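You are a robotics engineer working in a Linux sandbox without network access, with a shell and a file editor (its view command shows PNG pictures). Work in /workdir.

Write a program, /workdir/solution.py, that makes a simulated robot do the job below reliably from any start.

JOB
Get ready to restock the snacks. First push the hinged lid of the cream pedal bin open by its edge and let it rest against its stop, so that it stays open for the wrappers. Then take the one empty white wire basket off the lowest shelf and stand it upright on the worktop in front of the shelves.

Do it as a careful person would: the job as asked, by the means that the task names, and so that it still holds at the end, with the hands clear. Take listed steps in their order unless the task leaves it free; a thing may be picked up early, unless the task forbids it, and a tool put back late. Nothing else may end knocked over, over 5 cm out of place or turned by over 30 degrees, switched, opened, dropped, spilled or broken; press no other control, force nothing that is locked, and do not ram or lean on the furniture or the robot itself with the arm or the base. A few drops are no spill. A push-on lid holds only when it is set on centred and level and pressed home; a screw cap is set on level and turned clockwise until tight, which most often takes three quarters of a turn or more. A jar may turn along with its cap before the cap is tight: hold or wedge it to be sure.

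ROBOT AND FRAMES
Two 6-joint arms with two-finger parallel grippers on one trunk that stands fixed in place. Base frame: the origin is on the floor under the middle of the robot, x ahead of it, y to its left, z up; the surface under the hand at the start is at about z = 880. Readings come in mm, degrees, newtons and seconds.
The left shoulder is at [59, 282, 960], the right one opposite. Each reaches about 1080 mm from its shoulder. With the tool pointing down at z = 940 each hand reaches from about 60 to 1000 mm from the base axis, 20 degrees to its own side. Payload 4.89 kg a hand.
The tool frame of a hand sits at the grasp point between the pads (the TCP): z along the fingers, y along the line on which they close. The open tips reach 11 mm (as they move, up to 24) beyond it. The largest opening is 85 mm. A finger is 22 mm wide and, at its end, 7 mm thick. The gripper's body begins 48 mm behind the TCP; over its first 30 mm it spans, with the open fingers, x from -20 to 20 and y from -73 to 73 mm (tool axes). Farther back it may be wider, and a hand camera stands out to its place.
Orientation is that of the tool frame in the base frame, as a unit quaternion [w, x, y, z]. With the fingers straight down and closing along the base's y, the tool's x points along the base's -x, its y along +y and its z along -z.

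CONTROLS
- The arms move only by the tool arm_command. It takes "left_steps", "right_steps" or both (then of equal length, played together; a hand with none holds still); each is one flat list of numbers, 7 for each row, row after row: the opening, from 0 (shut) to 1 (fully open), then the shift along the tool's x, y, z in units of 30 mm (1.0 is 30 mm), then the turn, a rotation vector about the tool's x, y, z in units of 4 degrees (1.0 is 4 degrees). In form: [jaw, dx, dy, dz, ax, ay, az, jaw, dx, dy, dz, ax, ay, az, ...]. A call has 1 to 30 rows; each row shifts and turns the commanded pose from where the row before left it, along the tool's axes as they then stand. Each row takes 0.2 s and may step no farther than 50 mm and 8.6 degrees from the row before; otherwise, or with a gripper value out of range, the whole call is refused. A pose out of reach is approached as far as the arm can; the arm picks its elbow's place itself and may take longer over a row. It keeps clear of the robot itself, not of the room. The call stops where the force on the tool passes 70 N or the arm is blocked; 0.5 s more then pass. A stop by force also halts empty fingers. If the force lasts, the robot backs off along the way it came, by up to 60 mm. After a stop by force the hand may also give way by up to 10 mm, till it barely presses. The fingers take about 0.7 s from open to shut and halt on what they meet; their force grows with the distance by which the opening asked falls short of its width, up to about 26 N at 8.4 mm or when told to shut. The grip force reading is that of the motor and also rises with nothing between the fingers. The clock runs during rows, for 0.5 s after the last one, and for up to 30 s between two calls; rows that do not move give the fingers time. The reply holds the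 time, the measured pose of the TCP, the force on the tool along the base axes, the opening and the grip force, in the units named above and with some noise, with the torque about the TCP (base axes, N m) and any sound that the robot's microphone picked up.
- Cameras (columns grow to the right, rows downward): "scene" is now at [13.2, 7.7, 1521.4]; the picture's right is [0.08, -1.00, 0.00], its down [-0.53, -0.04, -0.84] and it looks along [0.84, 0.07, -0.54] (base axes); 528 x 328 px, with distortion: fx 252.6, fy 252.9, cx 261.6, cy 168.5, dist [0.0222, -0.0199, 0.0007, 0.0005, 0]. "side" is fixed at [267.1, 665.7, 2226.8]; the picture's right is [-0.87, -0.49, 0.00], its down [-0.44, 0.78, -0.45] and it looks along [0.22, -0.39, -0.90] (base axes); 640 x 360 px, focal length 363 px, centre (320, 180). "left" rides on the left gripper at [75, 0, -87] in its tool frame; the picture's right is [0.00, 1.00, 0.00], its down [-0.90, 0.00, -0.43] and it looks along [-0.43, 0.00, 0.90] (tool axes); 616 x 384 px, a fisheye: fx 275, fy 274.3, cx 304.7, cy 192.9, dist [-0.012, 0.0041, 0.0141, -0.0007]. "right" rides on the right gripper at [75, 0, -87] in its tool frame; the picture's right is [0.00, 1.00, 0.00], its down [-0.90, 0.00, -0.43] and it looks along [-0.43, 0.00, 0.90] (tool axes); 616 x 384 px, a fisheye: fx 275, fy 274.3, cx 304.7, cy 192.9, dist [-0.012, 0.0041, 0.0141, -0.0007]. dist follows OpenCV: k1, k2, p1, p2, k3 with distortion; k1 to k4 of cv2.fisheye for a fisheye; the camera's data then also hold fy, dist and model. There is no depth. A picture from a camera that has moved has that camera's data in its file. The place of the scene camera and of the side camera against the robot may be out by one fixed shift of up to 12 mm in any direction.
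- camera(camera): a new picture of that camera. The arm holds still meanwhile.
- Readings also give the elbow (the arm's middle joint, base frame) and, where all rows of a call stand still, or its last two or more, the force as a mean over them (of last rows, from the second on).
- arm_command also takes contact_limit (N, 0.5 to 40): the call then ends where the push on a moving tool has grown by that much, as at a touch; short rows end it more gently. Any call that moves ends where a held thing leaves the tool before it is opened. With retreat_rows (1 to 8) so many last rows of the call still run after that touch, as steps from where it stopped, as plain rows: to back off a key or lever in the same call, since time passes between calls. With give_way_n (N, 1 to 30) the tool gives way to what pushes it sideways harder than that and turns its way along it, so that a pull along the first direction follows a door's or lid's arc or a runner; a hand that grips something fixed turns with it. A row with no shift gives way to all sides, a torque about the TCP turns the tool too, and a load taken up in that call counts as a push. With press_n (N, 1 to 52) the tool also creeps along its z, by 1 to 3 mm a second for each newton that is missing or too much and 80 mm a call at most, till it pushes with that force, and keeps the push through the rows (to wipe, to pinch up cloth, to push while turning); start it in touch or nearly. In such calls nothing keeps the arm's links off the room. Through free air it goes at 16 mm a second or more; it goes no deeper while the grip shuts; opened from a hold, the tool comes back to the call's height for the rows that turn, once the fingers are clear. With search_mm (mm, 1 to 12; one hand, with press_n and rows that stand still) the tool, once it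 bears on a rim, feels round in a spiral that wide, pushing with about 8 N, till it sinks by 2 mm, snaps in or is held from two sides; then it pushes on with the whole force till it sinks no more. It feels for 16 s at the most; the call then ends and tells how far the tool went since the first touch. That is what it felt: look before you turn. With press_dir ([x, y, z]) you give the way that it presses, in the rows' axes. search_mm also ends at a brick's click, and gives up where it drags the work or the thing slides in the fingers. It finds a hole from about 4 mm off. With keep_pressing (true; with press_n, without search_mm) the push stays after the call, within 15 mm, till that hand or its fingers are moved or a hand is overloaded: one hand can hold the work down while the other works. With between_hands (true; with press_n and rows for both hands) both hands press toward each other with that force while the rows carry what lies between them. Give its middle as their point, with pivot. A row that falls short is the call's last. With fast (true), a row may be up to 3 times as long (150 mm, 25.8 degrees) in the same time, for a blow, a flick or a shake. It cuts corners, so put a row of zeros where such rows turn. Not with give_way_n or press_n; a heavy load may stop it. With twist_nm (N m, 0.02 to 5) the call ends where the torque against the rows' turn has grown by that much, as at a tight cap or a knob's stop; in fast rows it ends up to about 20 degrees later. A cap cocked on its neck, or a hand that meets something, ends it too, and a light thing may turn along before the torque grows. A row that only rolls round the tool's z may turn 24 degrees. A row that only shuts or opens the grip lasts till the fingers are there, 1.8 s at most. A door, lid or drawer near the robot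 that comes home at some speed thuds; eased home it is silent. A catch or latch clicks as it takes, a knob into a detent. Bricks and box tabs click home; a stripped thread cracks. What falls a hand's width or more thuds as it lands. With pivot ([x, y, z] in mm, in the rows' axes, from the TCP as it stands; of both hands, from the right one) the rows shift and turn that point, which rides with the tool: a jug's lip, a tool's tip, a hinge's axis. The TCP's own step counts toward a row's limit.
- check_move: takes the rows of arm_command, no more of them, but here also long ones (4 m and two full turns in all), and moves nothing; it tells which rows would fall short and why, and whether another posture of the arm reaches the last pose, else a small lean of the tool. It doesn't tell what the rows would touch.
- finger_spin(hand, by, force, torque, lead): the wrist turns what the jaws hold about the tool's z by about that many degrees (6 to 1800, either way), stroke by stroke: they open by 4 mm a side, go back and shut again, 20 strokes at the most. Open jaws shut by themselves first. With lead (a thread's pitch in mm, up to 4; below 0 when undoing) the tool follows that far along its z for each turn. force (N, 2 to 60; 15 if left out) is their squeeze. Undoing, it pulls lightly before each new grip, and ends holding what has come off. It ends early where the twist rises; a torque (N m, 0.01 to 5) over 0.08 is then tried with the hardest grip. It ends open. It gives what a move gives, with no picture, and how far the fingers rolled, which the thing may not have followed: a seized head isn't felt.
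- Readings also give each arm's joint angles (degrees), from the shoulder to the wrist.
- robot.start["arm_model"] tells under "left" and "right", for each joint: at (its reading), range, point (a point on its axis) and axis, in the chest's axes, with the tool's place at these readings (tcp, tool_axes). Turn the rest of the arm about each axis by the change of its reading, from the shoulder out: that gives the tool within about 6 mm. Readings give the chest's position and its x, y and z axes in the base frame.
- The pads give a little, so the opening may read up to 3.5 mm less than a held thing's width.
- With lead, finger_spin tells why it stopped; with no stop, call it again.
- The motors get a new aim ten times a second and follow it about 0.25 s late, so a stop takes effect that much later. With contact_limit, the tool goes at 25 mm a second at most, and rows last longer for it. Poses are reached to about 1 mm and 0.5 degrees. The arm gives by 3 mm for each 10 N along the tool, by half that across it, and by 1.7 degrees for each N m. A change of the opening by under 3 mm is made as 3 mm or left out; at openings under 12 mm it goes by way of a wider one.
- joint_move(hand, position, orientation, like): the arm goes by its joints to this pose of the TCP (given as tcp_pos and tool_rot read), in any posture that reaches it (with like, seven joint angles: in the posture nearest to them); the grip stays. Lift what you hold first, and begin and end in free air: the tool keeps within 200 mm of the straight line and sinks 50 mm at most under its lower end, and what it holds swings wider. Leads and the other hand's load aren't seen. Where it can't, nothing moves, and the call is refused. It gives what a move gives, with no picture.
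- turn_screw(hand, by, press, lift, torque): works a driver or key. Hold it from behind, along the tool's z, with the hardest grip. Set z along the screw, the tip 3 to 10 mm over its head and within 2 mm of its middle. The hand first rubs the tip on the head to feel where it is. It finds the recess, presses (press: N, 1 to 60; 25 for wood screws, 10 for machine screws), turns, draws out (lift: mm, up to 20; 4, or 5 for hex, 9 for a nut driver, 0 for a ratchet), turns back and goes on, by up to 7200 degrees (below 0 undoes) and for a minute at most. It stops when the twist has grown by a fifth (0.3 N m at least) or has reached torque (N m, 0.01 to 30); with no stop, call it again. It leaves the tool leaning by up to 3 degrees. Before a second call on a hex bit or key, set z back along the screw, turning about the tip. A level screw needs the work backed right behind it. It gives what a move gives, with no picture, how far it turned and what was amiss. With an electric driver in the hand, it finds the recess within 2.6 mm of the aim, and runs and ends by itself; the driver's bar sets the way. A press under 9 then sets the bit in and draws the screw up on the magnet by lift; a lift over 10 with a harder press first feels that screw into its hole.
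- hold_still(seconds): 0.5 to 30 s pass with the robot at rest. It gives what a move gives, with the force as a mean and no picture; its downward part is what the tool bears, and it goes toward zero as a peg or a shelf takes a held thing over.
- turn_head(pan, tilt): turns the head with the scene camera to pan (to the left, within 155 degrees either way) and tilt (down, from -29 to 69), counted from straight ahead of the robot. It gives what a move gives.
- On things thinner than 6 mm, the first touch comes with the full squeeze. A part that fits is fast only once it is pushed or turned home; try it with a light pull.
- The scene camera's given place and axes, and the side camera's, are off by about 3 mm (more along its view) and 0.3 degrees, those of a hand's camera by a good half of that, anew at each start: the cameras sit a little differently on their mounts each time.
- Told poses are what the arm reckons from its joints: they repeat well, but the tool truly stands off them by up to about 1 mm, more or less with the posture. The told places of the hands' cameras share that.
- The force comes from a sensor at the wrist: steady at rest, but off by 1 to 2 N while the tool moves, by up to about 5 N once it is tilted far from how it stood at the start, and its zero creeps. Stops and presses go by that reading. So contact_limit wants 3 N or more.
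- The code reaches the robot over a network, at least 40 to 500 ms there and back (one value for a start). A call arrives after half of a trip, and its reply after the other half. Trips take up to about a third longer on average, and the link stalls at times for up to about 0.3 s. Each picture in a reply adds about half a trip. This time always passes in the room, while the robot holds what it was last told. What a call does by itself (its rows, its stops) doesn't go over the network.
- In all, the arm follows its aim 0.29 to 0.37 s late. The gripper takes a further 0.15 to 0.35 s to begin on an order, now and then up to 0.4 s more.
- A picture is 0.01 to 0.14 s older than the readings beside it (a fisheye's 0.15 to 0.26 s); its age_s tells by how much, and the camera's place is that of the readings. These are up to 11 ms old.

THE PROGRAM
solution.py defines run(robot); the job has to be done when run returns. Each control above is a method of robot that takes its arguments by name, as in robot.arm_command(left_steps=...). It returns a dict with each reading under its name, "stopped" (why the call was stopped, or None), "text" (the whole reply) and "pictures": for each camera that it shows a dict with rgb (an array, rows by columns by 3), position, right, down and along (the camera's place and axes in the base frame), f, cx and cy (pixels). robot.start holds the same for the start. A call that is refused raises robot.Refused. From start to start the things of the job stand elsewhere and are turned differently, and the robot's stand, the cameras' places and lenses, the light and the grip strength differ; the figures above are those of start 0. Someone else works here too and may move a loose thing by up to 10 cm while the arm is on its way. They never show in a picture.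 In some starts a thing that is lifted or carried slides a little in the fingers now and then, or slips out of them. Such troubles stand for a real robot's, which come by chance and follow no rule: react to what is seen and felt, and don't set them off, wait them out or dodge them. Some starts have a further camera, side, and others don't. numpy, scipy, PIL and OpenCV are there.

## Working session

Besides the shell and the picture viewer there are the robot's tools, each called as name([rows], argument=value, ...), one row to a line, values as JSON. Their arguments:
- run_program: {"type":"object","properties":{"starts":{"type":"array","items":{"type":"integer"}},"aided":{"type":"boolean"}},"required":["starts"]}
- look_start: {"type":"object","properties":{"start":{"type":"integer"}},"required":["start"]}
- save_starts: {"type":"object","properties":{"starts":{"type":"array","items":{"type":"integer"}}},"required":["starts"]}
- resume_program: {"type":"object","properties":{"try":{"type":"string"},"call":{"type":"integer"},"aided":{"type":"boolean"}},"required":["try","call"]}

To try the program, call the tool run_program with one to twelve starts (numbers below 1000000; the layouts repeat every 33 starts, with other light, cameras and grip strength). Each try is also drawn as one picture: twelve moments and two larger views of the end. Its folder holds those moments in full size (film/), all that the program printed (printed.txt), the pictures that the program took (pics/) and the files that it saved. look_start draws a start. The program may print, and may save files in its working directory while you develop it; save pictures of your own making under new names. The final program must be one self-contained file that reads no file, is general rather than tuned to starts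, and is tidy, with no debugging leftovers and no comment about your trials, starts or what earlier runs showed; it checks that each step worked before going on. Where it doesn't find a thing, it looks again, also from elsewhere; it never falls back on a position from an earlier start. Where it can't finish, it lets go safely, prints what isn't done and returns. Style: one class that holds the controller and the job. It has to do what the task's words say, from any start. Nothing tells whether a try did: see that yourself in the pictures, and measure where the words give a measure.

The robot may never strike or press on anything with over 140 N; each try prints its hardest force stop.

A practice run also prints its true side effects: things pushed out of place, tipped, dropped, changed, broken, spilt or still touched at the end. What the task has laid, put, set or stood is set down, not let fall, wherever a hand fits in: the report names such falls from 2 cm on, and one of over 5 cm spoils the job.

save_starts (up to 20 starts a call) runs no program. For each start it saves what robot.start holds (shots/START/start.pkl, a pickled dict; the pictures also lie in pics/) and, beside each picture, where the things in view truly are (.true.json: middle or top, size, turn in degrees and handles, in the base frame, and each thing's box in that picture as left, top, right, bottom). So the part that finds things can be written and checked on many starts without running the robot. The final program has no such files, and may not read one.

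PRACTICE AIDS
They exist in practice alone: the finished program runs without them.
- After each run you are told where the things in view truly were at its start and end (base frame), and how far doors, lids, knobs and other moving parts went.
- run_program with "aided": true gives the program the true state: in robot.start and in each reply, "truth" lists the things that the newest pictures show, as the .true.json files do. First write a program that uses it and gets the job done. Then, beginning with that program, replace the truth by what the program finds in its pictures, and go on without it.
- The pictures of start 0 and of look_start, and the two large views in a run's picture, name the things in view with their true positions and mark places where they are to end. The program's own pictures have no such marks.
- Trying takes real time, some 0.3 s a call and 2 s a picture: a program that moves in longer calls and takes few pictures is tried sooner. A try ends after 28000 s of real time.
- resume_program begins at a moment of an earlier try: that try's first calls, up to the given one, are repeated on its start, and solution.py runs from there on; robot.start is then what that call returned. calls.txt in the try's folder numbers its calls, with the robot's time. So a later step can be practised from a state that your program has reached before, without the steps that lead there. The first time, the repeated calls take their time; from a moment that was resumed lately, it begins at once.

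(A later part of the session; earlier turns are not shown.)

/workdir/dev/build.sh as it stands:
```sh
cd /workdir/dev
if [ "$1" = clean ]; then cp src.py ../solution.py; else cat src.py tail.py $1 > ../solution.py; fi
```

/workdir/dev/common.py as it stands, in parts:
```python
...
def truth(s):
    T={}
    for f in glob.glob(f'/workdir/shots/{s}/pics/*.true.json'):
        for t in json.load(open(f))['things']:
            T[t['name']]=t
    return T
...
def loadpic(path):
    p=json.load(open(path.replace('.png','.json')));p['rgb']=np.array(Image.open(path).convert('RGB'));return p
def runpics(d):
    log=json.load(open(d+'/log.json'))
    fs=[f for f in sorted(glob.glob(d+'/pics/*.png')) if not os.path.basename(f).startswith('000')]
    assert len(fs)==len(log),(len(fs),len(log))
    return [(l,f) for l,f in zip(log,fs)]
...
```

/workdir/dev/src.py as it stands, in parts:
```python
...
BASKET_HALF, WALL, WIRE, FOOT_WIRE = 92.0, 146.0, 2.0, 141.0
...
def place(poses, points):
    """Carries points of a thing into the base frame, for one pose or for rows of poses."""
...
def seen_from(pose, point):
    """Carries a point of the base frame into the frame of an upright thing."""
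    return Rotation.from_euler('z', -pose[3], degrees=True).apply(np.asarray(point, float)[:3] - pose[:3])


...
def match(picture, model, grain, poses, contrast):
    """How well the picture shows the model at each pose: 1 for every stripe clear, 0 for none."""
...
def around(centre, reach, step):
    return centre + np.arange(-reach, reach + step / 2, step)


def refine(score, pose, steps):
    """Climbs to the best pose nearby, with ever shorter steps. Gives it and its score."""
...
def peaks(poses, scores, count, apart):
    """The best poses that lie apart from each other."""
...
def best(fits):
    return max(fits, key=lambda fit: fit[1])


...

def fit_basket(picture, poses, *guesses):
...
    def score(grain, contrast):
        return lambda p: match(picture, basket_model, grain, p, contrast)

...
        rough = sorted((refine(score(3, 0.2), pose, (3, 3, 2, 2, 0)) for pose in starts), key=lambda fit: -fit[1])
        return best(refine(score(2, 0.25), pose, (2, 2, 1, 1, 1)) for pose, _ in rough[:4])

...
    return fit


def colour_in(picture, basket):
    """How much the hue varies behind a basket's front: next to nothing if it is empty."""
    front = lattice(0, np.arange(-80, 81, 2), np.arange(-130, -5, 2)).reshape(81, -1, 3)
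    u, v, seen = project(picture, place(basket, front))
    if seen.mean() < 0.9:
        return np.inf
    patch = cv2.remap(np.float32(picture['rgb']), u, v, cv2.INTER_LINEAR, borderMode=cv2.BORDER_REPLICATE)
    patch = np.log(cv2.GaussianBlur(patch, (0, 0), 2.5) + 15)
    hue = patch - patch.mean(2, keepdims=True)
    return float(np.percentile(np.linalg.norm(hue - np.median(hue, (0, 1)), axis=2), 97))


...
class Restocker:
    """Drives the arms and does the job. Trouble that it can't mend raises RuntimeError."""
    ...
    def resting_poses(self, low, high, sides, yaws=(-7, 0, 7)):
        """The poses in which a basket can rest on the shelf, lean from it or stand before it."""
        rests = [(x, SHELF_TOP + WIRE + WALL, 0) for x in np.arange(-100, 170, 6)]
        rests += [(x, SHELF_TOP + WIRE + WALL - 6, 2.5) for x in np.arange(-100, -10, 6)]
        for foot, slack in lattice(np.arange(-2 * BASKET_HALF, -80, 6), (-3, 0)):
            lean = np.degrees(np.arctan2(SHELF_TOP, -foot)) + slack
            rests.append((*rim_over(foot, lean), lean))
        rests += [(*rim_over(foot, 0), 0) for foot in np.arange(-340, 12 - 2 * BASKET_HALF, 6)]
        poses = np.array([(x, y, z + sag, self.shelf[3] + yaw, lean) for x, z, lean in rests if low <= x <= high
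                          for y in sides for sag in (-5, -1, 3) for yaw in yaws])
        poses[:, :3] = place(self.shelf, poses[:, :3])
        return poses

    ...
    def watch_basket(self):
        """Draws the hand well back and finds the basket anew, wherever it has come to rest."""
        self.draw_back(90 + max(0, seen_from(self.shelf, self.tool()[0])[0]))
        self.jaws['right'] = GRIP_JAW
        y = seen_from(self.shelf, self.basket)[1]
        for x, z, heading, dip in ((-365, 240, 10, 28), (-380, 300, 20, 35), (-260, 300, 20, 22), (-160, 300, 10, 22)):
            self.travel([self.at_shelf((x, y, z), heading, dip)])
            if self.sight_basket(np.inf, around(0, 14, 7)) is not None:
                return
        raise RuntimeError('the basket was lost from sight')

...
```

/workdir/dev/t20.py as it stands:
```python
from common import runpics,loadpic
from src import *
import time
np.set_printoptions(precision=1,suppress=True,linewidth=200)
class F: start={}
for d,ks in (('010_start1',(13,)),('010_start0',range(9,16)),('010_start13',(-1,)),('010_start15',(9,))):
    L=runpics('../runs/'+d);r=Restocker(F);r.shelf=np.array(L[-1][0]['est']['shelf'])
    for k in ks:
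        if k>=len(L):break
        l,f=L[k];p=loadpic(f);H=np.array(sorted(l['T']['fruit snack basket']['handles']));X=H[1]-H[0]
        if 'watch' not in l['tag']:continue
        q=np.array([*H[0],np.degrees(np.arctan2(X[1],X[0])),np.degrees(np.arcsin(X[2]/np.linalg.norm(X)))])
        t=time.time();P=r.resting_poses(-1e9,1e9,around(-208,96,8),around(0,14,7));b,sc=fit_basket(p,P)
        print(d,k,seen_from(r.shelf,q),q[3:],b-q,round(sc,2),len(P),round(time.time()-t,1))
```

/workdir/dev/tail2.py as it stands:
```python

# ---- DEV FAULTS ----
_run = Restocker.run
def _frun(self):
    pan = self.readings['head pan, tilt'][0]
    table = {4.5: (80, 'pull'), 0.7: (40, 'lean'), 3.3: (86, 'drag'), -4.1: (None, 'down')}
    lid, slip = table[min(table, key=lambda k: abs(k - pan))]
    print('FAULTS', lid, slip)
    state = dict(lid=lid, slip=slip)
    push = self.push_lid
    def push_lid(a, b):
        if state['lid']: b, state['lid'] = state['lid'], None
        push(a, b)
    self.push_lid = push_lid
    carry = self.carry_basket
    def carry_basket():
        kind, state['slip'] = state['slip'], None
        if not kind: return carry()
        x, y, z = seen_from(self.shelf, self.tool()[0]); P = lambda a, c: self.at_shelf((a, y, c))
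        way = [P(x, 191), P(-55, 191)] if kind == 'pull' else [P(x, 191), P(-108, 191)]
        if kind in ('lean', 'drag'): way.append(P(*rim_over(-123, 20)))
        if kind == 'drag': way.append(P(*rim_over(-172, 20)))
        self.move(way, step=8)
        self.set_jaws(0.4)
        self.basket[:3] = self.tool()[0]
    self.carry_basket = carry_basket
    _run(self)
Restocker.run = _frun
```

View /workdir/dev/a.png

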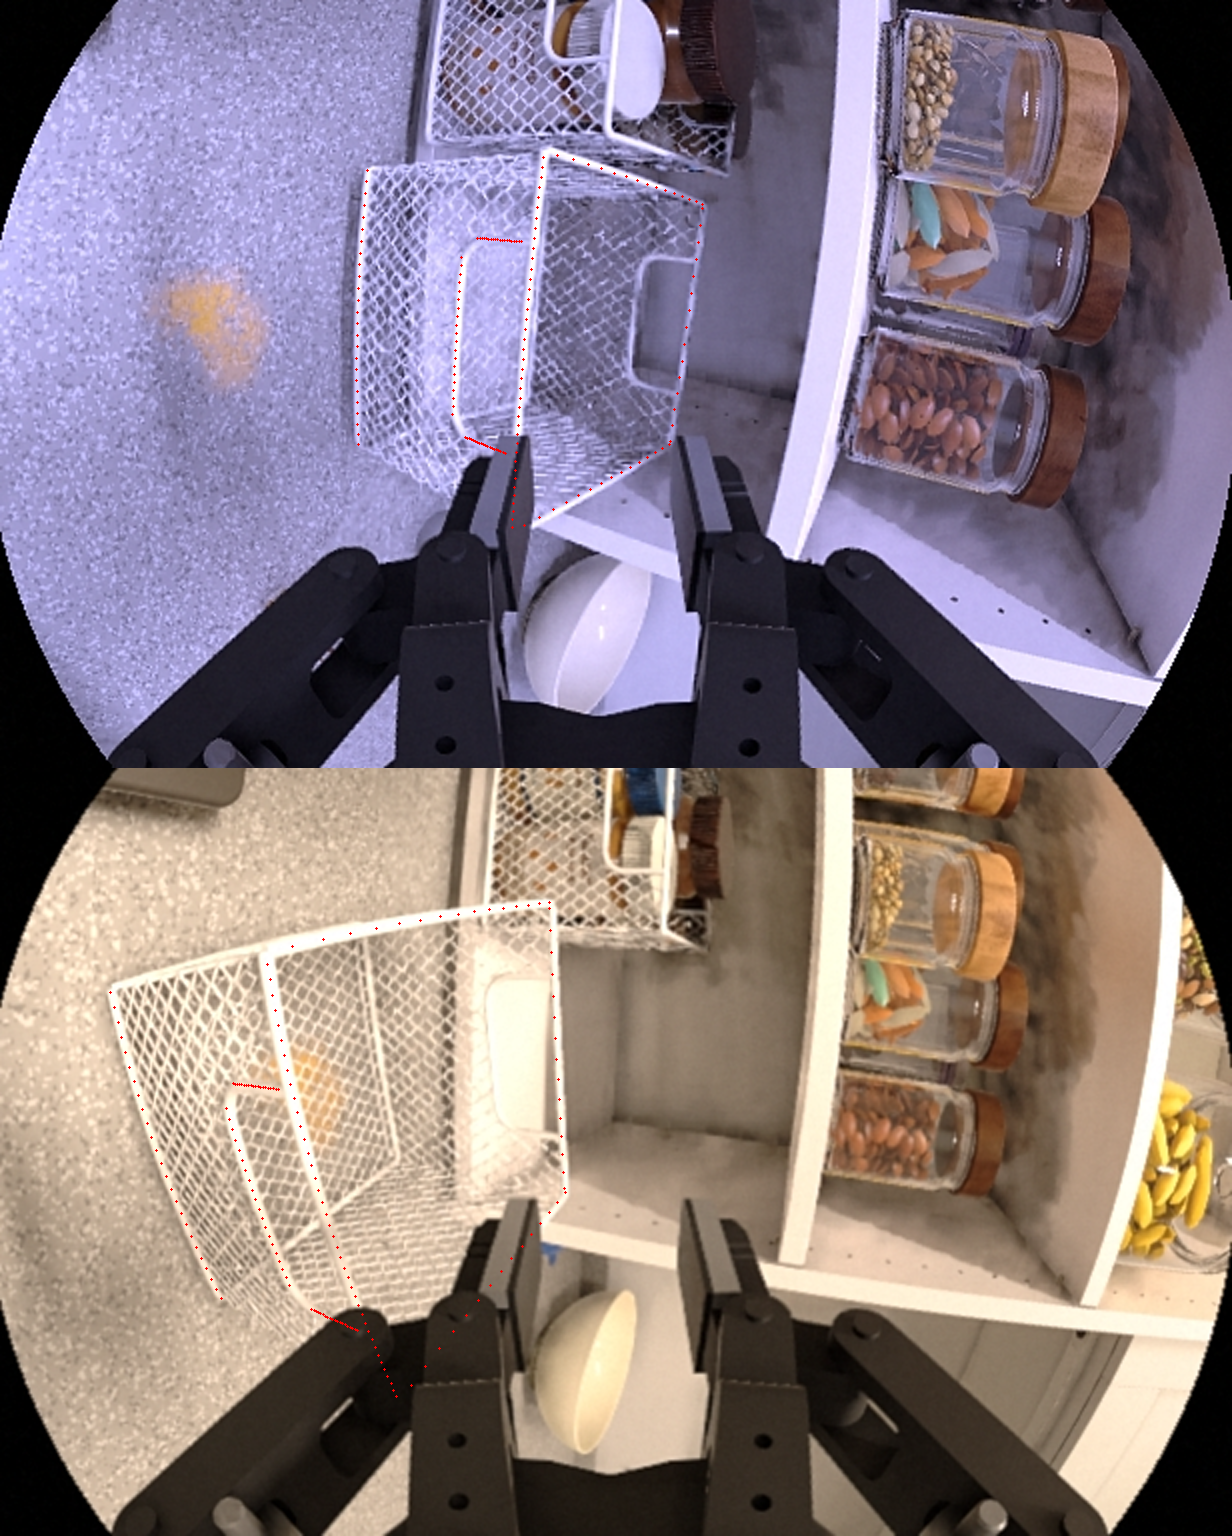

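```bash
cd /workdir/dev; python3 - <<'E'
s=open('src.py').read()
old=s[s.index("def fit_basket("):s.index("def colour_in(")]
new='''def fit_basket(picture, poses, *guesses):
    """Gives the best pose and its score. The back wall looks like the front, so a nearer fit counts for more."""
    def score(grain, contrast):
        return lambda p: match(picture, basket_model, grain, p, contrast)

    def settle(starts):
        rough = sorted((refine(score(3, 0.2), pose, (3, 3, 2, 2, 0)) for pose in starts), key=lambda fit: -fit[1])
        return best(refine(score(2, 0.25), pose, (2, 2, 1, 1, 1)) for pose, _ in rough[:4])

    scores = score(4, 0.15)(poses)
    fit = settle(peaks(poses, scores, 16, 10) + list(guesses))
    before = np.linalg.norm(place(poses, (2 * BASKET_HALF, 0, 0)) - fit[0][:3], axis=1) < 30
    if before.any():
        nearer = settle(peaks(poses[before], scores[before], 4, 6))
        if nearer[1] > 0.6 * fit[1]:
            return nearer
    return fit


'''
s=s.replace(old,new)
open('src.py','w').write(s)
E
timeout 500 python3 t20.py; cat t18.py
```

```text
010_start1 13 [-172.2 -210.5  144. ] [-3.8 14.1] [ 2.   1.4  1.4 -1.2 -0.2] 0.53 46500 4.1
010_start0 9 [ -62.1 -207.3  180. ] [-3.1  2.5] [ 1.8  0.5 -2.  -0.1 -0.2] 0.48 46500 4.1
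010_start0 12 [  20.9 -209.9  188. ] [0.3 0. ] [ 4.6  0.2 -3.2 -0.6 -0.8] 0.73 46500 3.8
010_start13 -1 [-209.9 -211.1  148. ] [-1.9  0. ] [2.7 3.1 0.  0.1 0. ] 0.6 46500 2.9
010_start15 9 [-252.  -228.1  148. ] [11.9  0. ] [ 4.3  2.3 -1.2  0.4  0. ] 0.3 46500 3.3
from common import runpics,loadpic,glob
import src,sys,time
from src import *
from multiprocessing import Pool
np.set_printoptions(precision=1,suppress=True,linewidth=200)
cv2.setNumThreads(1)
class F: start={}
def one(a):
    d,k,l,f,shelf=a
    p=loadpic(f);r=Restocker(F);r.shelf=np.array(shelf)
    H=np.array(sorted(l['T']['fruit snack basket']['handles']));X=H[1]-H[0]
    q=np.array([*H[0],np.degrees(np.arctan2(X[1],X[0])),np.degrees(np.arcsin(X[2]/np.linalg.norm(X)))])
    x,y,_=seen_from(r.shelf,q);t=time.time();rs=np.random.RandomState(k)
    poses=r.resting_poses(-100,170,around(-212,110,8)) if 'find_empty' in l['tag'] else r.resting_poses(x-160,x+160,around(y+rs.uniform(-4,4),104,8))
    b,sc=fit_basket(p,poses);t=time.time()-t
    far=poses[np.abs(poses[:,:2]-q[:2]).max(1)>30];g,gs=fit_basket(p,far)
    held=np.linalg.norm(np.array(l['tcp'])-q[:3])<25
    return d[8:],k,('held' if held else l['tag'][-12:]),b-q,sc,gs if np.linalg.norm(g[:3]-b[:3])>8 else 0,t
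J=[]
for d in sorted(sum([glob.glob(f'../runs/{a}*') for a in sys.argv[1:]],[])):
    L=runpics(d)
    J+=[(d,k,l,f,L[-1][0]['est']['shelf']) for k,(l,f) in enumerate(L) if 'basket' in l['tag']]
R=Pool().map(one,J)
for tag in sorted({r[2] for r in R}):
    S=[r for r in R if r[2]==tag];E=np.array([r[3] for r in S])
    print(tag,len(S),'mean',E.mean(0),'max',np.abs(E).max(0),'score %.2f..%.2f'%(min(r[4] for r in S),max(r[4] for r in S)),'ghost %.2f'%max(r[5] for r in S),'t %.1f'%max(r[6] for r in S))
    for r in S:
        if np.abs(r[3][:3]).max()>7 or r[4]-r[5]<.08:print('    ',r[0],r[1],r[3],'%.2f %.2f'%r[4:6])
```

```bash
cd /workdir/dev; nproc; cat > t22.py <<'E'
from common import runpics,loadpic,glob
import src,sys,time
from src import *
from multiprocessing import Pool
np.set_printoptions(precision=1,suppress=True,linewidth=200)
cv2.setNumThreads(1)
class F: start={}
B=[]
_b=src.best
def bb(f):
    r=_b(f);B.append(r[1]);return r
src.best=bb
def one(a):
    d,k,l,f,shelf=a
    p=loadpic(f);r=Restocker(F);r.shelf=np.array(shelf)
    H=np.array(sorted(l['T']['fruit snack basket']['handles']));X=H[1]-H[0]
    q=np.array([*H[0],np.degrees(np.arctan2(X[1],X[0])),np.degrees(np.arcsin(X[2]/np.linalg.norm(X)))])
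    x,y,_=seen_from(r.shelf,q);t=time.time();rs=np.random.RandomState(k)
    poses=r.resting_poses(-100,170,around(-212,110,8)) if 'find_empty' in l['tag'] else r.resting_poses(-1e9,1e9,around(y+rs.uniform(-4,4),96,8))
    B.clear();b,sc=fit_basket(p,poses);t=time.time()-t
    held=np.linalg.norm(np.array(l['tcp'])-q[:3])<25
    return d[8:],k,('held' if held else l['tag'][-12:]),b-q,sc,B[1]/B[0] if len(B)>1 else 0,t
J=[]
for d in sorted(sum([glob.glob(f'../runs/{a}*') for a in sys.argv[1:]],[])):
    L=runpics(d)
    J+=[(d,k,l,f,L[-1][0]['est']['shelf']) for k,(l,f) in enumerate(L) if 'basket' in l['tag']]
R=Pool().map(one,J)
for tag in sorted({r[2] for r in R}):
    S=[r for r in R if r[2]==tag];E=np.array([r[3] for r in S])
    print(tag,len(S),'mean',E.mean(0),'max',np.abs(E).max(0),'score %.2f..%.2f'%(min(r[4] for r in S),max(r[4] for r in S)),'nearer',np.sort([r[5] for r in S])[-4:]*100,'t %.1f'%max(r[6] for r in S))
    for r in S:
        if np.abs(r[3][:3]).max()>7 or r[5]>.5:print('    ',r[0],r[1],r[3],'%.2f %.2f'%r[4:6])
E
timeout 570 python3 t22.py 008 009 010
```

```text
2
<grip_basket 52 mean [ 6.   0.7  1.1  0.3 -0.1] max [175.   53.2  39.5   3.9   2.2] score 0.10..0.80 nearer [21.3 23.8 31.4 34.4] t 4.4
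     010_start0 11 [ 30.6  -9.4 -18.   -0.1  -0.7] 0.27 0.00
     010_start1 14 [175.   53.2  39.5  -3.9   2.2] 0.10 0.34
fetch_basket 19 mean [ 3.1  1.  -1.4  0.3 -0.1] max [10.7  3.5  4.8  2.5  1.2] score 0.44..0.79 nearer [13.1 13.3 15.7 22. ] t 3.1
     009_start30 5 [10.7 -0.2 -4.8  1.1 -0.8] 0.67 0.11
held 26 mean [ 1.5  1.6  0.9 -0.1 -0.2] max [4.3 4.1 3.5 0.6 0.8] score 0.42..0.57 nearer [23.3 24.2 26.3 91.9] t 3.5
     010_start0 10 [ 2.3  0.9  0.5 -0.4 -0.5] 0.53 0.92
watch_basket 33 mean [18.9  8.3  1.  -0.6  0.9] max [168.8  66.6  30.8  18.9  15.9] score 0.12..0.76 nearer [27.7 48.  55.8 90.9] t 3.4
     010_start0 9 [ 1.4  0.6 -1.5 -0.1 -0.2] 0.49 0.91
     010_start1 15 [158.8  27.9  30.8  -0.2   2.5] 0.14 0.48
     010_start1 16 [ 78.8  51.4 -10.4   0.3  15.9] 0.16 0.14
     010_start1 17 [168.8  30.2  23.8   0.    0.2] 0.25 0.56
     010_start15 8 [78.8 61.9 -1.8 -0.6  0.8] 0.17 0.09
     010_start15 10 [ 77.4  66.6 -12.1 -18.9  13.5] 0.12 0.28
```

```bash
cd /workdir/dev; sh build.sh tail2.py; python3 -c "import ast;ast.parse(open('../solution.py').read())"
```

```text
(no output)
```

run_program(starts=[0,1,13,15], aided=true)

```text
start 0: the program ran to its end; ended at 132 s after 48 calls; force stops 0; side effects: none; picture: runs/011_start0/film.png
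truly, at the start (base frame, mm): pedal bin lid middle [660.0, 219.0, 1243.0], turned to -0.0 degrees (shut 0.0, open 94.0); fruit snack basket middle [1008.0, -113.0, 995.0], turned -93.0 degrees; pedal bin middle [660.0, 220.0, 1052.0], turned 0.0 degrees; jar lid middle [800.0, -330.0, 972.0], turned -80.0 degrees; pedal middle [660.0, 70.0, 919.0], turned to -0.0 degrees (shut 0.0, open 6.0); popping corn jar middle [800.0, -330.0, 927.0], turned -80.0 degrees
truly, at the end (base frame, mm): pedal bin lid middle [660.0, 368.0, 1354.0], turned to 94.0 degrees (shut 0.0, open 94.0); fruit snack basket middle [769.0, -111.0, 955.0], turned -92.0 degrees; worktop in front of the shelves top [685.0, 100.0, 880.0], turned -90.0 degrees; pedal middle [660.0, 70.0, 919.0], turned to -0.0 degrees (shut 0.0, open 6.0); jar lid middle [800.0, -330.0, 972.0], turned -80.0 degrees; pedal bin middle [660.0, 220.0, 1052.0], turned 0.0 degrees; popping corn jar middle [800.0, -330.0, 927.0], turned -80.0 degrees; jar lid middle [959.0, 57.0, 1041.0], turned -86.0 degrees
truly, parts that move: pedal bin lid turns from 0 (shut) to 94 (open) degrees: -0 at the start, -0 to 94 on the way, 94 at the end; pedal turns from 0 (shut) to 6 (open) degrees: -0 at the start, -0 to -0 on the way, -0 at the end; dial turns from 0 (shut) to 355 (open) degrees: 0 at the start, 0 to 0 on the way, 0 at the end; top right pantry counter drawer slides from 0 (shut) to 705 (open) mm: 0 at the start, 0 to 0 on the way, 0 at the end
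FAULTS 80 pull
Done: the bin's lid is open and the empty basket stands on the worktop.

start 1: the program ran to its end; ended at 153 s after 55 calls; force stops 0; side effects: none; picture: runs/011_start1/film.png
truly, at the start (base frame, mm): pedal bin lid middle [560.0, 119.0, 1243.0], turned to -0.0 degrees (shut 0.0, open 94.0); fruit snack basket middle [902.0, -213.0, 993.0], turned -93.0 degrees; worktop in front of the shelves top [585.0, 0.0, 880.0], turned -90.0 degrees; jar lid middle [700.0, -430.0, 972.0], turned -80.0 degrees; pedal bin middle [560.0, 120.0, 1052.0], turned 0.0 degrees; popping corn jar middle [700.0, -430.0, 927.0], turned -80.0 degrees; pedal middle [560.0, -30.0, 919.0], turned to -0.0 degrees (shut 0.0, open 6.0); chopped peanut jar middle [878.0, -53.0, 1236.0], turned -90.0 degrees; wooden jar lid middle [878.0, -53.0, 1286.0], turned -90.0 degrees; almond jar middle [955.0, -239.0, 1259.0], turned -90.0 degrees
truly, at the end (base frame, mm): pedal bin lid middle [560.0, 268.0, 1354.0], turned to 94.0 degrees (shut 0.0, open 94.0); fruit snack basket middle [672.0, -215.0, 955.0], turned -92.0 degrees; worktop in front of the shelves top [585.0, 0.0, 880.0], turned -90.0 degrees; pedal middle [560.0, -30.0, 919.0], turned to -0.0 degrees (shut 0.0, open 6.0); jar lid middle [700.0, -430.0, 972.0], turned -80.0 degrees; popping corn jar middle [700.0, -430.0, 927.0], turned -80.0 degrees; pedal bin middle [560.0, 120.0, 1052.0], turned 0.0 degrees; jar lid middle [854.0, -43.0, 1041.0], turned -85.0 degrees
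truly, parts that move: pedal bin lid turns from 0 (shut) to 94 (open) degrees: -0 at the start, -0 to 94 on the way, 94 at the end; pedal turns from 0 (shut) to 6 (open) degrees: -0 at the start, -0 to -0 on the way, -0 at the end; dial turns from 0 (shut) to 355 (open) degrees: 0 at the start, 0 to 0 on the way, 0 at the end; top right pantry counter drawer slides from 0 (shut) to 705 (open) mm: 0 at the start, 0 to 0 on the way, 0 at the end
FAULTS 40 lean
Done: the bin's lid is open and the empty basket stands on the worktop.

start 13: the program ran to its end; ended at 107 s after 38 calls; force stops 0; side effects: none; picture: runs/011_start13/film.png
truly, at the start (base frame, mm): pedal bin lid middle [660.0, 169.0, 1243.0], turned to -0.0 degrees (shut 0.0, open 94.0); fruit snack basket middle [1084.0, -163.0, 995.0], turned -93.0 degrees; worktop in front of the shelves top [685.0, 50.0, 880.0], turned -90.0 degrees; pedal bin middle [660.0, 170.0, 1052.0], turned 0.0 degrees; jar lid middle [800.0, -380.0, 972.0], turned -80.0 degrees; pedal middle [660.0, 20.0, 919.0], turned to -0.0 degrees (shut 0.0, open 6.0); popping corn jar middle [800.0, -380.0, 927.0], turned -80.0 degrees
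truly, at the end (base frame, mm): pedal bin lid middle [660.0, 318.0, 1354.0], turned to 94.0 degrees (shut 0.0, open 94.0); fruit snack basket middle [821.0, -165.0, 955.0], turned -92.0 degrees; worktop in front of the shelves top [685.0, 50.0, 880.0], turned -90.0 degrees; pedal middle [660.0, 20.0, 919.0], turned to -0.0 degrees (shut 0.0, open 6.0); jar lid middle [800.0, -380.0, 972.0], turned -80.0 degrees; pedal bin middle [660.0, 170.0, 1052.0], turned 0.0 degrees; popping corn jar middle [800.0, -380.0, 927.0], turned -80.0 degrees
truly, parts that move: pedal bin lid turns from 0 (shut) to 94 (open) degrees: -0 at the start, -0 to 94 on the way, 94 at the end; pedal turns from 0 (shut) to 6 (open) degrees: -0 at the start, -0 to -0 on the way, -0 at the end; dial turns from 0 (shut) to 355 (open) degrees: 0 at the start, 0 to 0 on the way, 0 at the end; top right pantry counter drawer slides from 0 (shut) to 705 (open) mm: 0 at the start, 0 to 0 on the way, 0 at the end
FAULTS 86 drag
Done: the bin's lid is open and the empty basket stands on the worktop.

start 15: the program ran to its end; ended at 120 s after 44 calls; force stops 0; side effects: none; picture: runs/011_start15/film.png
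truly, at the start (base frame, mm): pedal bin lid middle [660.0, 119.0, 1243.0], turned to -0.0 degrees (shut 0.0, open 94.0); fruit snack basket middle [1015.0, -213.0, 995.0], turned -93.0 degrees; pedal bin middle [660.0, 120.0, 1052.0], turned 0.0 degrees; jar lid middle [800.0, -430.0, 972.0], turned -80.0 degrees; pedal middle [660.0, -30.0, 919.0], turned to -0.0 degrees (shut 0.0, open 6.0); kitchen scale tare button middle [764.0, 435.0, 899.0], slid to -0.0 (shut 0.0, open 2.0); popping corn jar middle [800.0, -430.0, 927.0], turned -80.0 degrees
truly, at the end (base frame, mm): pedal bin lid middle [660.0, 268.0, 1354.0], turned to 94.0 degrees (shut 0.0, open 94.0); fruit snack basket middle [666.0, -228.0, 955.0], turned -97.0 degrees; worktop in front of the shelves top [685.0, 0.0, 880.0], turned -90.0 degrees; jar lid middle [800.0, -430.0, 972.0], turned -80.0 degrees; pedal middle [660.0, -30.0, 919.0], turned to -0.0 degrees (shut 0.0, open 6.0); popping corn jar middle [800.0, -430.0, 927.0], turned -80.0 degrees; chopped peanut jar middle [978.0, -53.0, 1236.0], turned -90.0 degrees; wooden jar lid middle [978.0, -53.0, 1286.0], turned -90.0 degrees; jar lid middle [970.0, -43.0, 1045.0], turned -87.0 degrees; almond jar middle [1055.0, -239.0, 1259.0], turned -90.0 degrees; gummy worm jar middle [1050.0, -122.0, 1258.0], turned -90.0 degrees; almond butter jar middle [970.0, -43.0, 990.0], turned -87.0 degrees; wooden jar lid middle [1055.0, -239.0, 1332.0], turned -90.0 degrees; pedal bin middle [660.0, 120.0, 1052.0], turned 0.0 degrees; wooden jar lid middle [1050.0, -122.0, 1332.0], turned -90.0 degrees; jar lid middle [969.0, 38.0, 1044.0], turned -90.0 degrees
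truly, parts that move: pedal bin lid turns from 0 (shut) to 94 (open) degrees: -0 at the start, -0 to 94 on the way, 94 at the end; pedal turns from 0 (shut) to 6 (open) degrees: -0 at the start, -0 to -0 on the way, -0 at the end; kitchen scale tare button slides from 0 (shut) to 2 (open) mm: -0 at the start, -0 to -0 on the way, -0 at the end; dial turns from 0 (shut) to 355 (open) degrees: 0 at the start, 0 to 0 on the way, 0 at the end
FAULTS None down
Not done: the basket does not stand on the worktop. Reason: the basket was lost from sight.
```

```bash
cd /workdir; tail -n 32 runs/011_start15/trace.txt | cut -c1-220; echo; for s in 0 1 13; do echo == $s; grep -n -A1 -E "watch_basket TRUE|grip_basket TRUE" runs/011_start$s/trace.txt | grep -v '^--' | cut -c1-200; done
```

```text
59.6 set_jaws<grip_basket [927.5, -207.8, 1069.8] err  F [-3.1, 0.7, -4.5] open 0.0  
61.4 draw_back<watch_basket [837.1, -207.5, 1068.9] err [ 0.1  0.1 -0.9] F [-2.9, 0.0, -4.4] open 0.0  
63.7 watch_basket<fetch_basket [561.7, -206.8, 1119.7] err [-0.3  0.7 -0.3] F [-2.5, 0.6, -4.2] open 34.0  
   look 7 sight_basket<watch_basket TRUE bin [660.0, 120.0] 0.0 lid 94.0 rim [972.0, -219.0, 1068.0] -92.0 0
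      fit_basket [ 981.5 -216.8 1065.2   -3.8   -0.2] 0.6075766064962189
70.6 grip_basket<fetch_basket [852.5, -218.0, 1070.9] err [ 0.5 -1.2 -0.3] F [-3.6, -0.1, -4.8] open 34.0  
   look 8 sight_basket<grip_basket TRUE bin [660.0, 120.0] 0.0 lid 94.0 rim [972.0, -219.0, 1068.0] -92.0 0
      fit_basket [ 977.8 -218.2 1067.8   -1.2    0.2] 0.7164841642137133
76.0 grip_basket<fetch_basket [907.4, -218.3, 1073.5] err [-0.4 -0.1 -0.2] F [-2.6, 0.1, -4.9] open 34.0  
   look 9 sight_basket<grip_basket TRUE bin [660.0, 120.0] 0.0 lid 94.0 rim [972.0, -219.0, 1068.0] -92.0 0
      fit_basket [ 977.2 -218.5 1067.    -2.8    0.2] 0.6765364675933356
81.8 grip_basket<fetch_basket [977.6, -217.5, 1066.6] err [ 0.4  1.  -0.4] F [-3.3, -0.3, -4.5] open 34.0  
84.3 set_jaws<grip_basket [977.1, -218.6, 1066.5] err  F [-3.8, 0.1, -4.3] open 3.9  
   look 10 sight_basket<grip_basket TRUE bin [660.0, 120.0] 0.0 lid 94.0 rim [972.0, -219.0, 1068.0] -92.0 0
      fit_basket [ 976.  -216.2 1068.2   -2.5    0. ] 0.44878467899617025
91.4 carry_basket<fetch_basket [820.9, -218.8, 1072.9] err [ 1.9 -0.2  1.9] F [-1.9, 0.3, -7.0] open 4.4  
93.9 set_jaws<carry_basket [819.5, -219.0, 1072.7] err  F [-3.7, 1.0, -6.0] open 34.5  
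95.9 set_jaws<release_basket [819.6, -219.0, 1072.7] err  F [-3.5, 1.0, -5.9] open 34.5  
97.6 draw_back<watch_basket [730.2, -219.7, 1072.2] err [ 0.6 -0.6 -0.5] F [-2.2, 0.9, -5.7] open 34.5  
99.6 watch_basket<fetch_basket [561.9, -217.9, 1119.9] err [-0.1  1.1 -0.1] F [-1.2, -0.3, -3.9] open 34.0  
   look 11 sight_basket<watch_basket TRUE bin [660.0, 120.0] 0.0 lid 94.0 rim [574.0, -216.0, 1028.0] -97.0 0
      fit_basket [ 582.5 -183.  1026.8   -7.5    0. ] 0.18495557309531793
103.1 watch_basket<fetch_basket [546.9, -219.1, 1180.8] err [-0.1 -0.1  0.8] F [-2.0, -0.5, -4.3] open 34.0  
   look 12 sight_basket<watch_basket TRUE bin [660.0, 120.0] 0.0 lid 94.0 rim [574.0, -216.0, 1028.0] -97.0 0
      fit_basket [ 593.2 -207.8 1016.    -8.5    0.2] 0.08462419648423507
109.0 watch_basket<fetch_basket [666.9, -218.6, 1180.6] err [-0.1  0.4  0.6] F [-3.0, 0.5, -4.7] open 34.0  
   look 13 sight_basket<watch_basket TRUE bin [660.0, 120.0] 0.0 lid 94.0 rim [574.0, -216.0, 1028.0] -97.0 0
      fit_basket [ 750.9 -233.8 1036.1   -7.5   15.4] 0.1386166852465188
114.3 watch_basket<fetch_basket [767.4, -218.7, 1179.7] err [ 0.4  0.3 -0.3] F [-3.0, 0.2, -4.9] open 34.0  
   look 14 sight_basket<watch_basket TRUE bin [660.0, 120.0] 0.0 lid 94.0 rim [574.0, -216.0, 1028.0] -97.0 0
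      fit_basket [ 759.9 -138.  1016.3    6.2   15.6] 0.07578944382861717
120.1 draw_back<let_go [668.8, -236.9, 1179.7] err [-0.1 -0.8  0. ] F [-1.7, 0.4, -4.2] open 34.0  

== 0
40:   look 7 sight_basket<grip_basket TRUE bin [660.0, 220.0] 0.0 lid 94.0 rim [916.0, -108.0, 1068.0] -93.0 0
41-      fit_basket [ 918.1 -108.3 1068.2   -3.2   -0.5] 0.764105950248284
44:   look 8 sight_basket<grip_basket TRUE bin [660.0, 220.0] 0.0 lid 94.0 rim [916.0, -109.0, 1069.0] -93.0 0
45-      fit_basket [ 919.1 -107.3 1068.2   -2.8   -0.8] 0.4948502398786586
51:   look 9 sight_basket<watch_basket TRUE bin [660.0, 220.0] 0.0 lid 94.0 rim [861.0, -108.0, 1060.0] -93.0 2
52-      fit_basket [ 864.6 -107.1 1058.    -3.2    1.8] 0.7444447117203834
54:   look 10 sight_basket<grip_basket TRUE bin [660.0, 220.0] 0.0 lid 94.0 rim [861.0, -108.0, 1060.0] -93.0 2
55-      fit_basket [ 863.8 -108.3 1060.2   -2.2    2. ] 0.6812338930104044
58:   look 11 sight_basket<grip_basket TRUE bin [660.0, 220.0] 0.0 lid 94.0 rim [861.0, -108.0, 1061.0] -93.0 2
59-      fit_basket [ 863.3 -108.3 1060.5   -2.8    2. ] 0.4663586242112269
67:   look 12 sight_basket<watch_basket TRUE bin [660.0, 220.0] 0.0 lid 94.0 rim [676.0, -107.0, 1028.0] -92.0 0
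68-      fit_basket [ 678.3 -105.7 1026.8   -2.2   -0.2] 0.646721290133793
== 1
56:   look 11 sight_basket<grip_basket TRUE bin [560.0, 120.0] 0.0 lid 94.0 rim [807.0, -209.0, 1063.0] -93.0 2
57-      fit_basket [ 809.3 -210.4 1064.8   -3.     1.5] 0.751935555915455
60:   look 12 sight_basket<grip_basket TRUE bin [560.0, 120.0] 0.0 lid 94.0 rim [808.0, -208.0, 1064.0] -93.0 1
61-      fit_basket [ 810.3 -209.7 1067.    -2.8    1. ] 0.5668654851279963
67:   look 13 sight_basket<watch_basket TRUE bin [560.0, 120.0] 0.0 lid 94.0 rim [654.0, -212.0, 1024.0] -94.0 14
68-      fit_basket [ 657.8 -208.8 1024.6   -5.5   13.9] 0.5772294036472863
70:   look 14 sight_basket<grip_basket TRUE bin [560.0, 120.0] 0.0 lid 94.0 rim [654.0, -212.0, 1024.0] -94.0 14
71-      fit_basket [ 656.8 -212.5 1026.    -4.8   13.9] 0.5185937576851981
74:   look 15 sight_basket<grip_basket TRUE bin [560.0, 120.0] 0.0 lid 94.0 rim [655.0, -212.0, 1025.0] -93.0 14
75-      fit_basket [ 656.5 -209.8 1027.6   -3.5   13.9] 0.4384577577996086
82:   look 16 sight_basket<watch_basket TRUE bin [560.0, 120.0] 0.0 lid 94.0 rim [580.0, -211.0, 1028.0] -92.0 0
83-      fit_basket [ 581.3 -211.2 1029.2   -2.2   -0.2] 0.6929914080893367
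== 13
40:   look 7 sight_basket<grip_basket TRUE bin [660.0, 170.0] 0.0 lid 94.0 rim [992.0, -158.0, 1068.0] -93.0 0
41-      fit_basket [ 995.9 -157.3 1066.    -1.2    0.2] 0.7166004345454847
43:   look 8 sight_basket<grip_basket TRUE bin [660.0, 170.0] 0.0 lid 94.0 rim [992.0, -158.0, 1068.0] -93.0 0
44-      fit_basket [ 994.2 -157.2 1067.    -2.2    0. ] 0.6848065261349525
47:   look 9 sight_basket<grip_basket TRUE bin [660.0, 170.0] 0.0 lid 94.0 rim [992.0, -159.0, 1068.0] -93.0 0
48-      fit_basket [ 994.1 -155.1 1066.5   -2.5    0. ] 0.4550382299807588
54:   look 10 sight_basket<watch_basket TRUE bin [660.0, 170.0] 0.0 lid 94.0 rim [728.0, -162.0, 1028.0] -92.0 0
55-      fit_basket [ 731.6 -158.8 1028.    -2.     0. ] 0.6001345684269423
```

View /workdir/runs/011_start15/film.png

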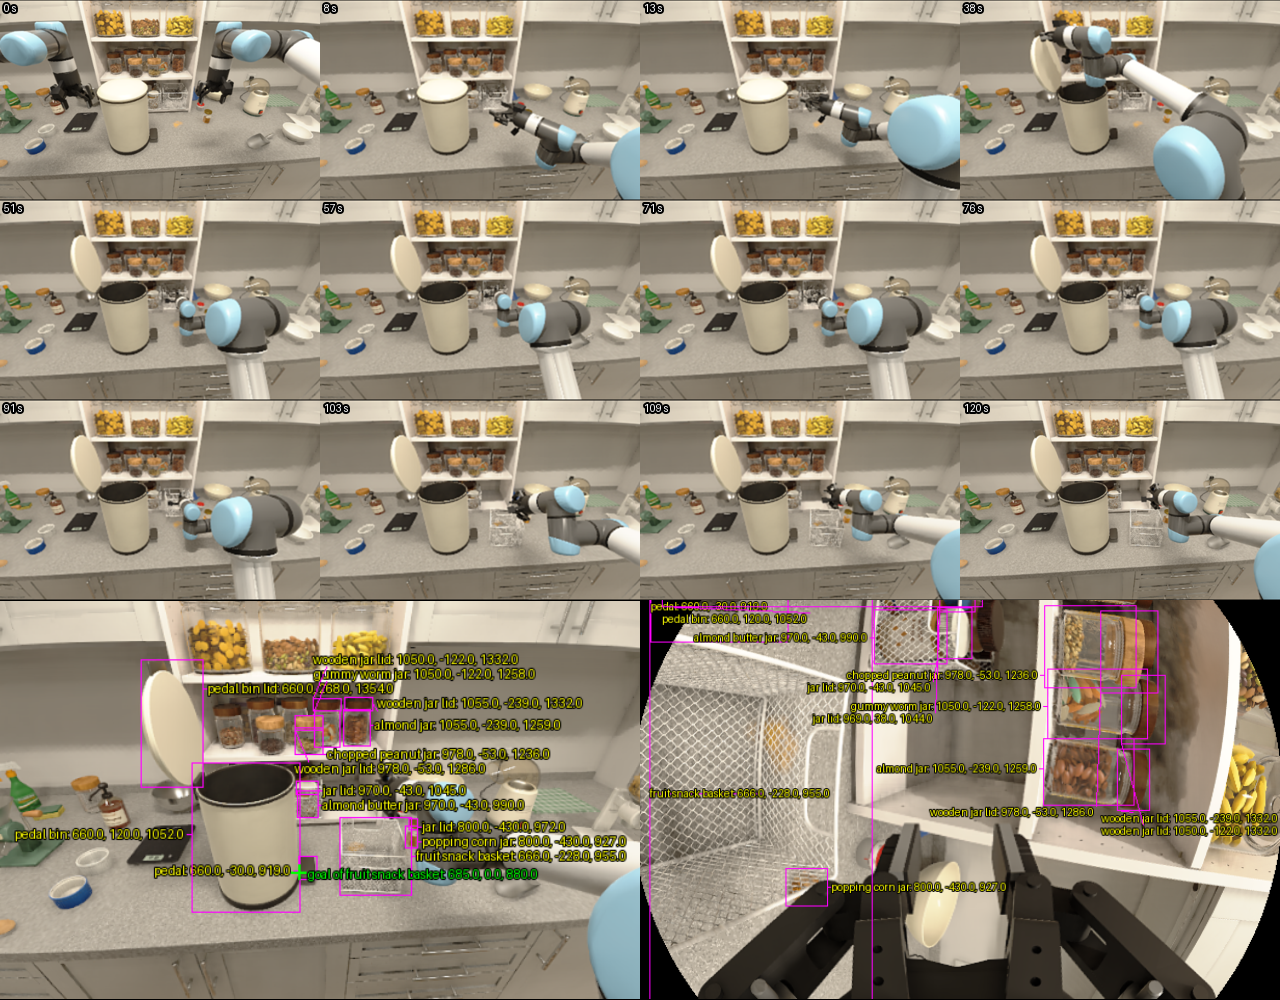

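```bash
cd /workdir/dev; python3 - <<'E'
s=open('src.py').read()
old="""        for x, z, heading, dip in ((-365, 240, 10, 28), (-380, 300, 20, 35), (-260, 300, 20, 22), (-160, 300, 10, 22)):
"""
new="""        for x, z, heading, dip in ((-365, 240, 10, 28), (-380, 300, 20, 35), (-450, 290, 15, 40),
                                   (-260, 300, 20, 22), (-160, 300, 10, 22)):
"""
assert old in s
s=s.replace(old,new)
s=s.replace("np.arange(-340, 12 - 2 * BASKET_HALF, 6)","np.arange(-376, 12 - 2 * BASKET_HALF, 6)")
open('src.py','w').write(s)
from common import truth
for k in (0,1,12):
    try:
        T=truth(k);print(k,T.get('worktop in front of the shelves'))
    except Exception as e: print(e)
E
awk '{ if (length($0)>120) print NR": "length($0) }' src.py; python3 -m pyflakes src.py 2>&1 | head; python3 - <<'E'
import re
s=open('/workdir/dev/src.py').read()
for n in sorted(set(re.findall(r'\b[A-Z][A-Z_]{2,}\b',s))|set(re.findall(r'def (\w+)',s))):
    c=len(re.findall(r'\b'+n+r'\b',s))
    if c<2:print('unused',n)
E
sh build.sh tail2.py
```

```text
0 None
1 {'name': 'worktop in front of the shelves', 'top': [585.0, 0.0, 880.0], 'size': [1100.0, 450.0], 'yaw': -90.0}
12 {'name': 'worktop in front of the shelves', 'top': [685.0, 0.0, 880.0], 'size': [1100.0, 450.0], 'yaw': -90.0}
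python3.13: No module named pyflakes
unused BORDER_REPLICATE
unused ZYZ
unused __init__
```

run_program(starts=[15], aided=true)

```text
start 15: the program ran to its end; ended at 74 s after 28 calls; force stops 0; side effects: none; picture: runs/012_start15/film.png
truly, at the start (base frame, mm): pedal bin lid middle [660.0, 119.0, 1243.0], turned to -0.0 degrees (shut 0.0, open 94.0); fruit snack basket middle [1015.0, -213.0, 995.0], turned -93.0 degrees; pedal bin middle [660.0, 120.0, 1052.0], turned 0.0 degrees; jar lid middle [800.0, -430.0, 972.0], turned -80.0 degrees; pedal middle [660.0, -30.0, 919.0], turned to -0.0 degrees (shut 0.0, open 6.0); kitchen scale tare button middle [764.0, 435.0, 899.0], slid to -0.0 (shut 0.0, open 2.0); popping corn jar middle [800.0, -430.0, 927.0], turned -80.0 degrees
truly, at the end (base frame, mm): pedal bin lid middle [660.0, 268.0, 1354.0], turned to 94.0 degrees (shut 0.0, open 94.0); fruit snack basket middle [740.0, -205.0, 955.0], turned -83.0 degrees; worktop in front of the shelves top [685.0, 0.0, 880.0], turned -90.0 degrees; pedal middle [660.0, -30.0, 919.0], turned to -0.0 degrees (shut 0.0, open 6.0); jar lid middle [800.0, -430.0, 972.0], turned -80.0 degrees; pedal bin middle [660.0, 120.0, 1052.0], turned 0.0 degrees; popping corn jar middle [800.0, -430.0, 927.0], turned -80.0 degrees; jar lid middle [970.0, -43.0, 1045.0], turned -87.0 degrees
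truly, parts that move: pedal bin lid turns from 0 (shut) to 94 (open) degrees: -0 at the start, -0 to 94 on the way, 94 at the end; pedal turns from 0 (shut) to 6 (open) degrees: -0 at the start, -0 to -0 on the way, -0 at the end; kitchen scale tare button slides from 0 (shut) to 2 (open) mm: -0 at the start, -0 to -0 on the way, -0 at the end; dial turns from 0 (shut) to 355 (open) degrees: 0 at the start, 0 to 0 on the way, 0 at the end
FAULTS None down
Done: the bin's lid is open and the empty basket stands on the worktop.
```

```bash
cd /workdir/dev; sh build.sh clean; cmp src.py ../solution.py && grep -c -i -E "truth|DEV|open\(" ../solution.py; wc -l ../solution.py
```

```text
0
602 ../solution.py
```

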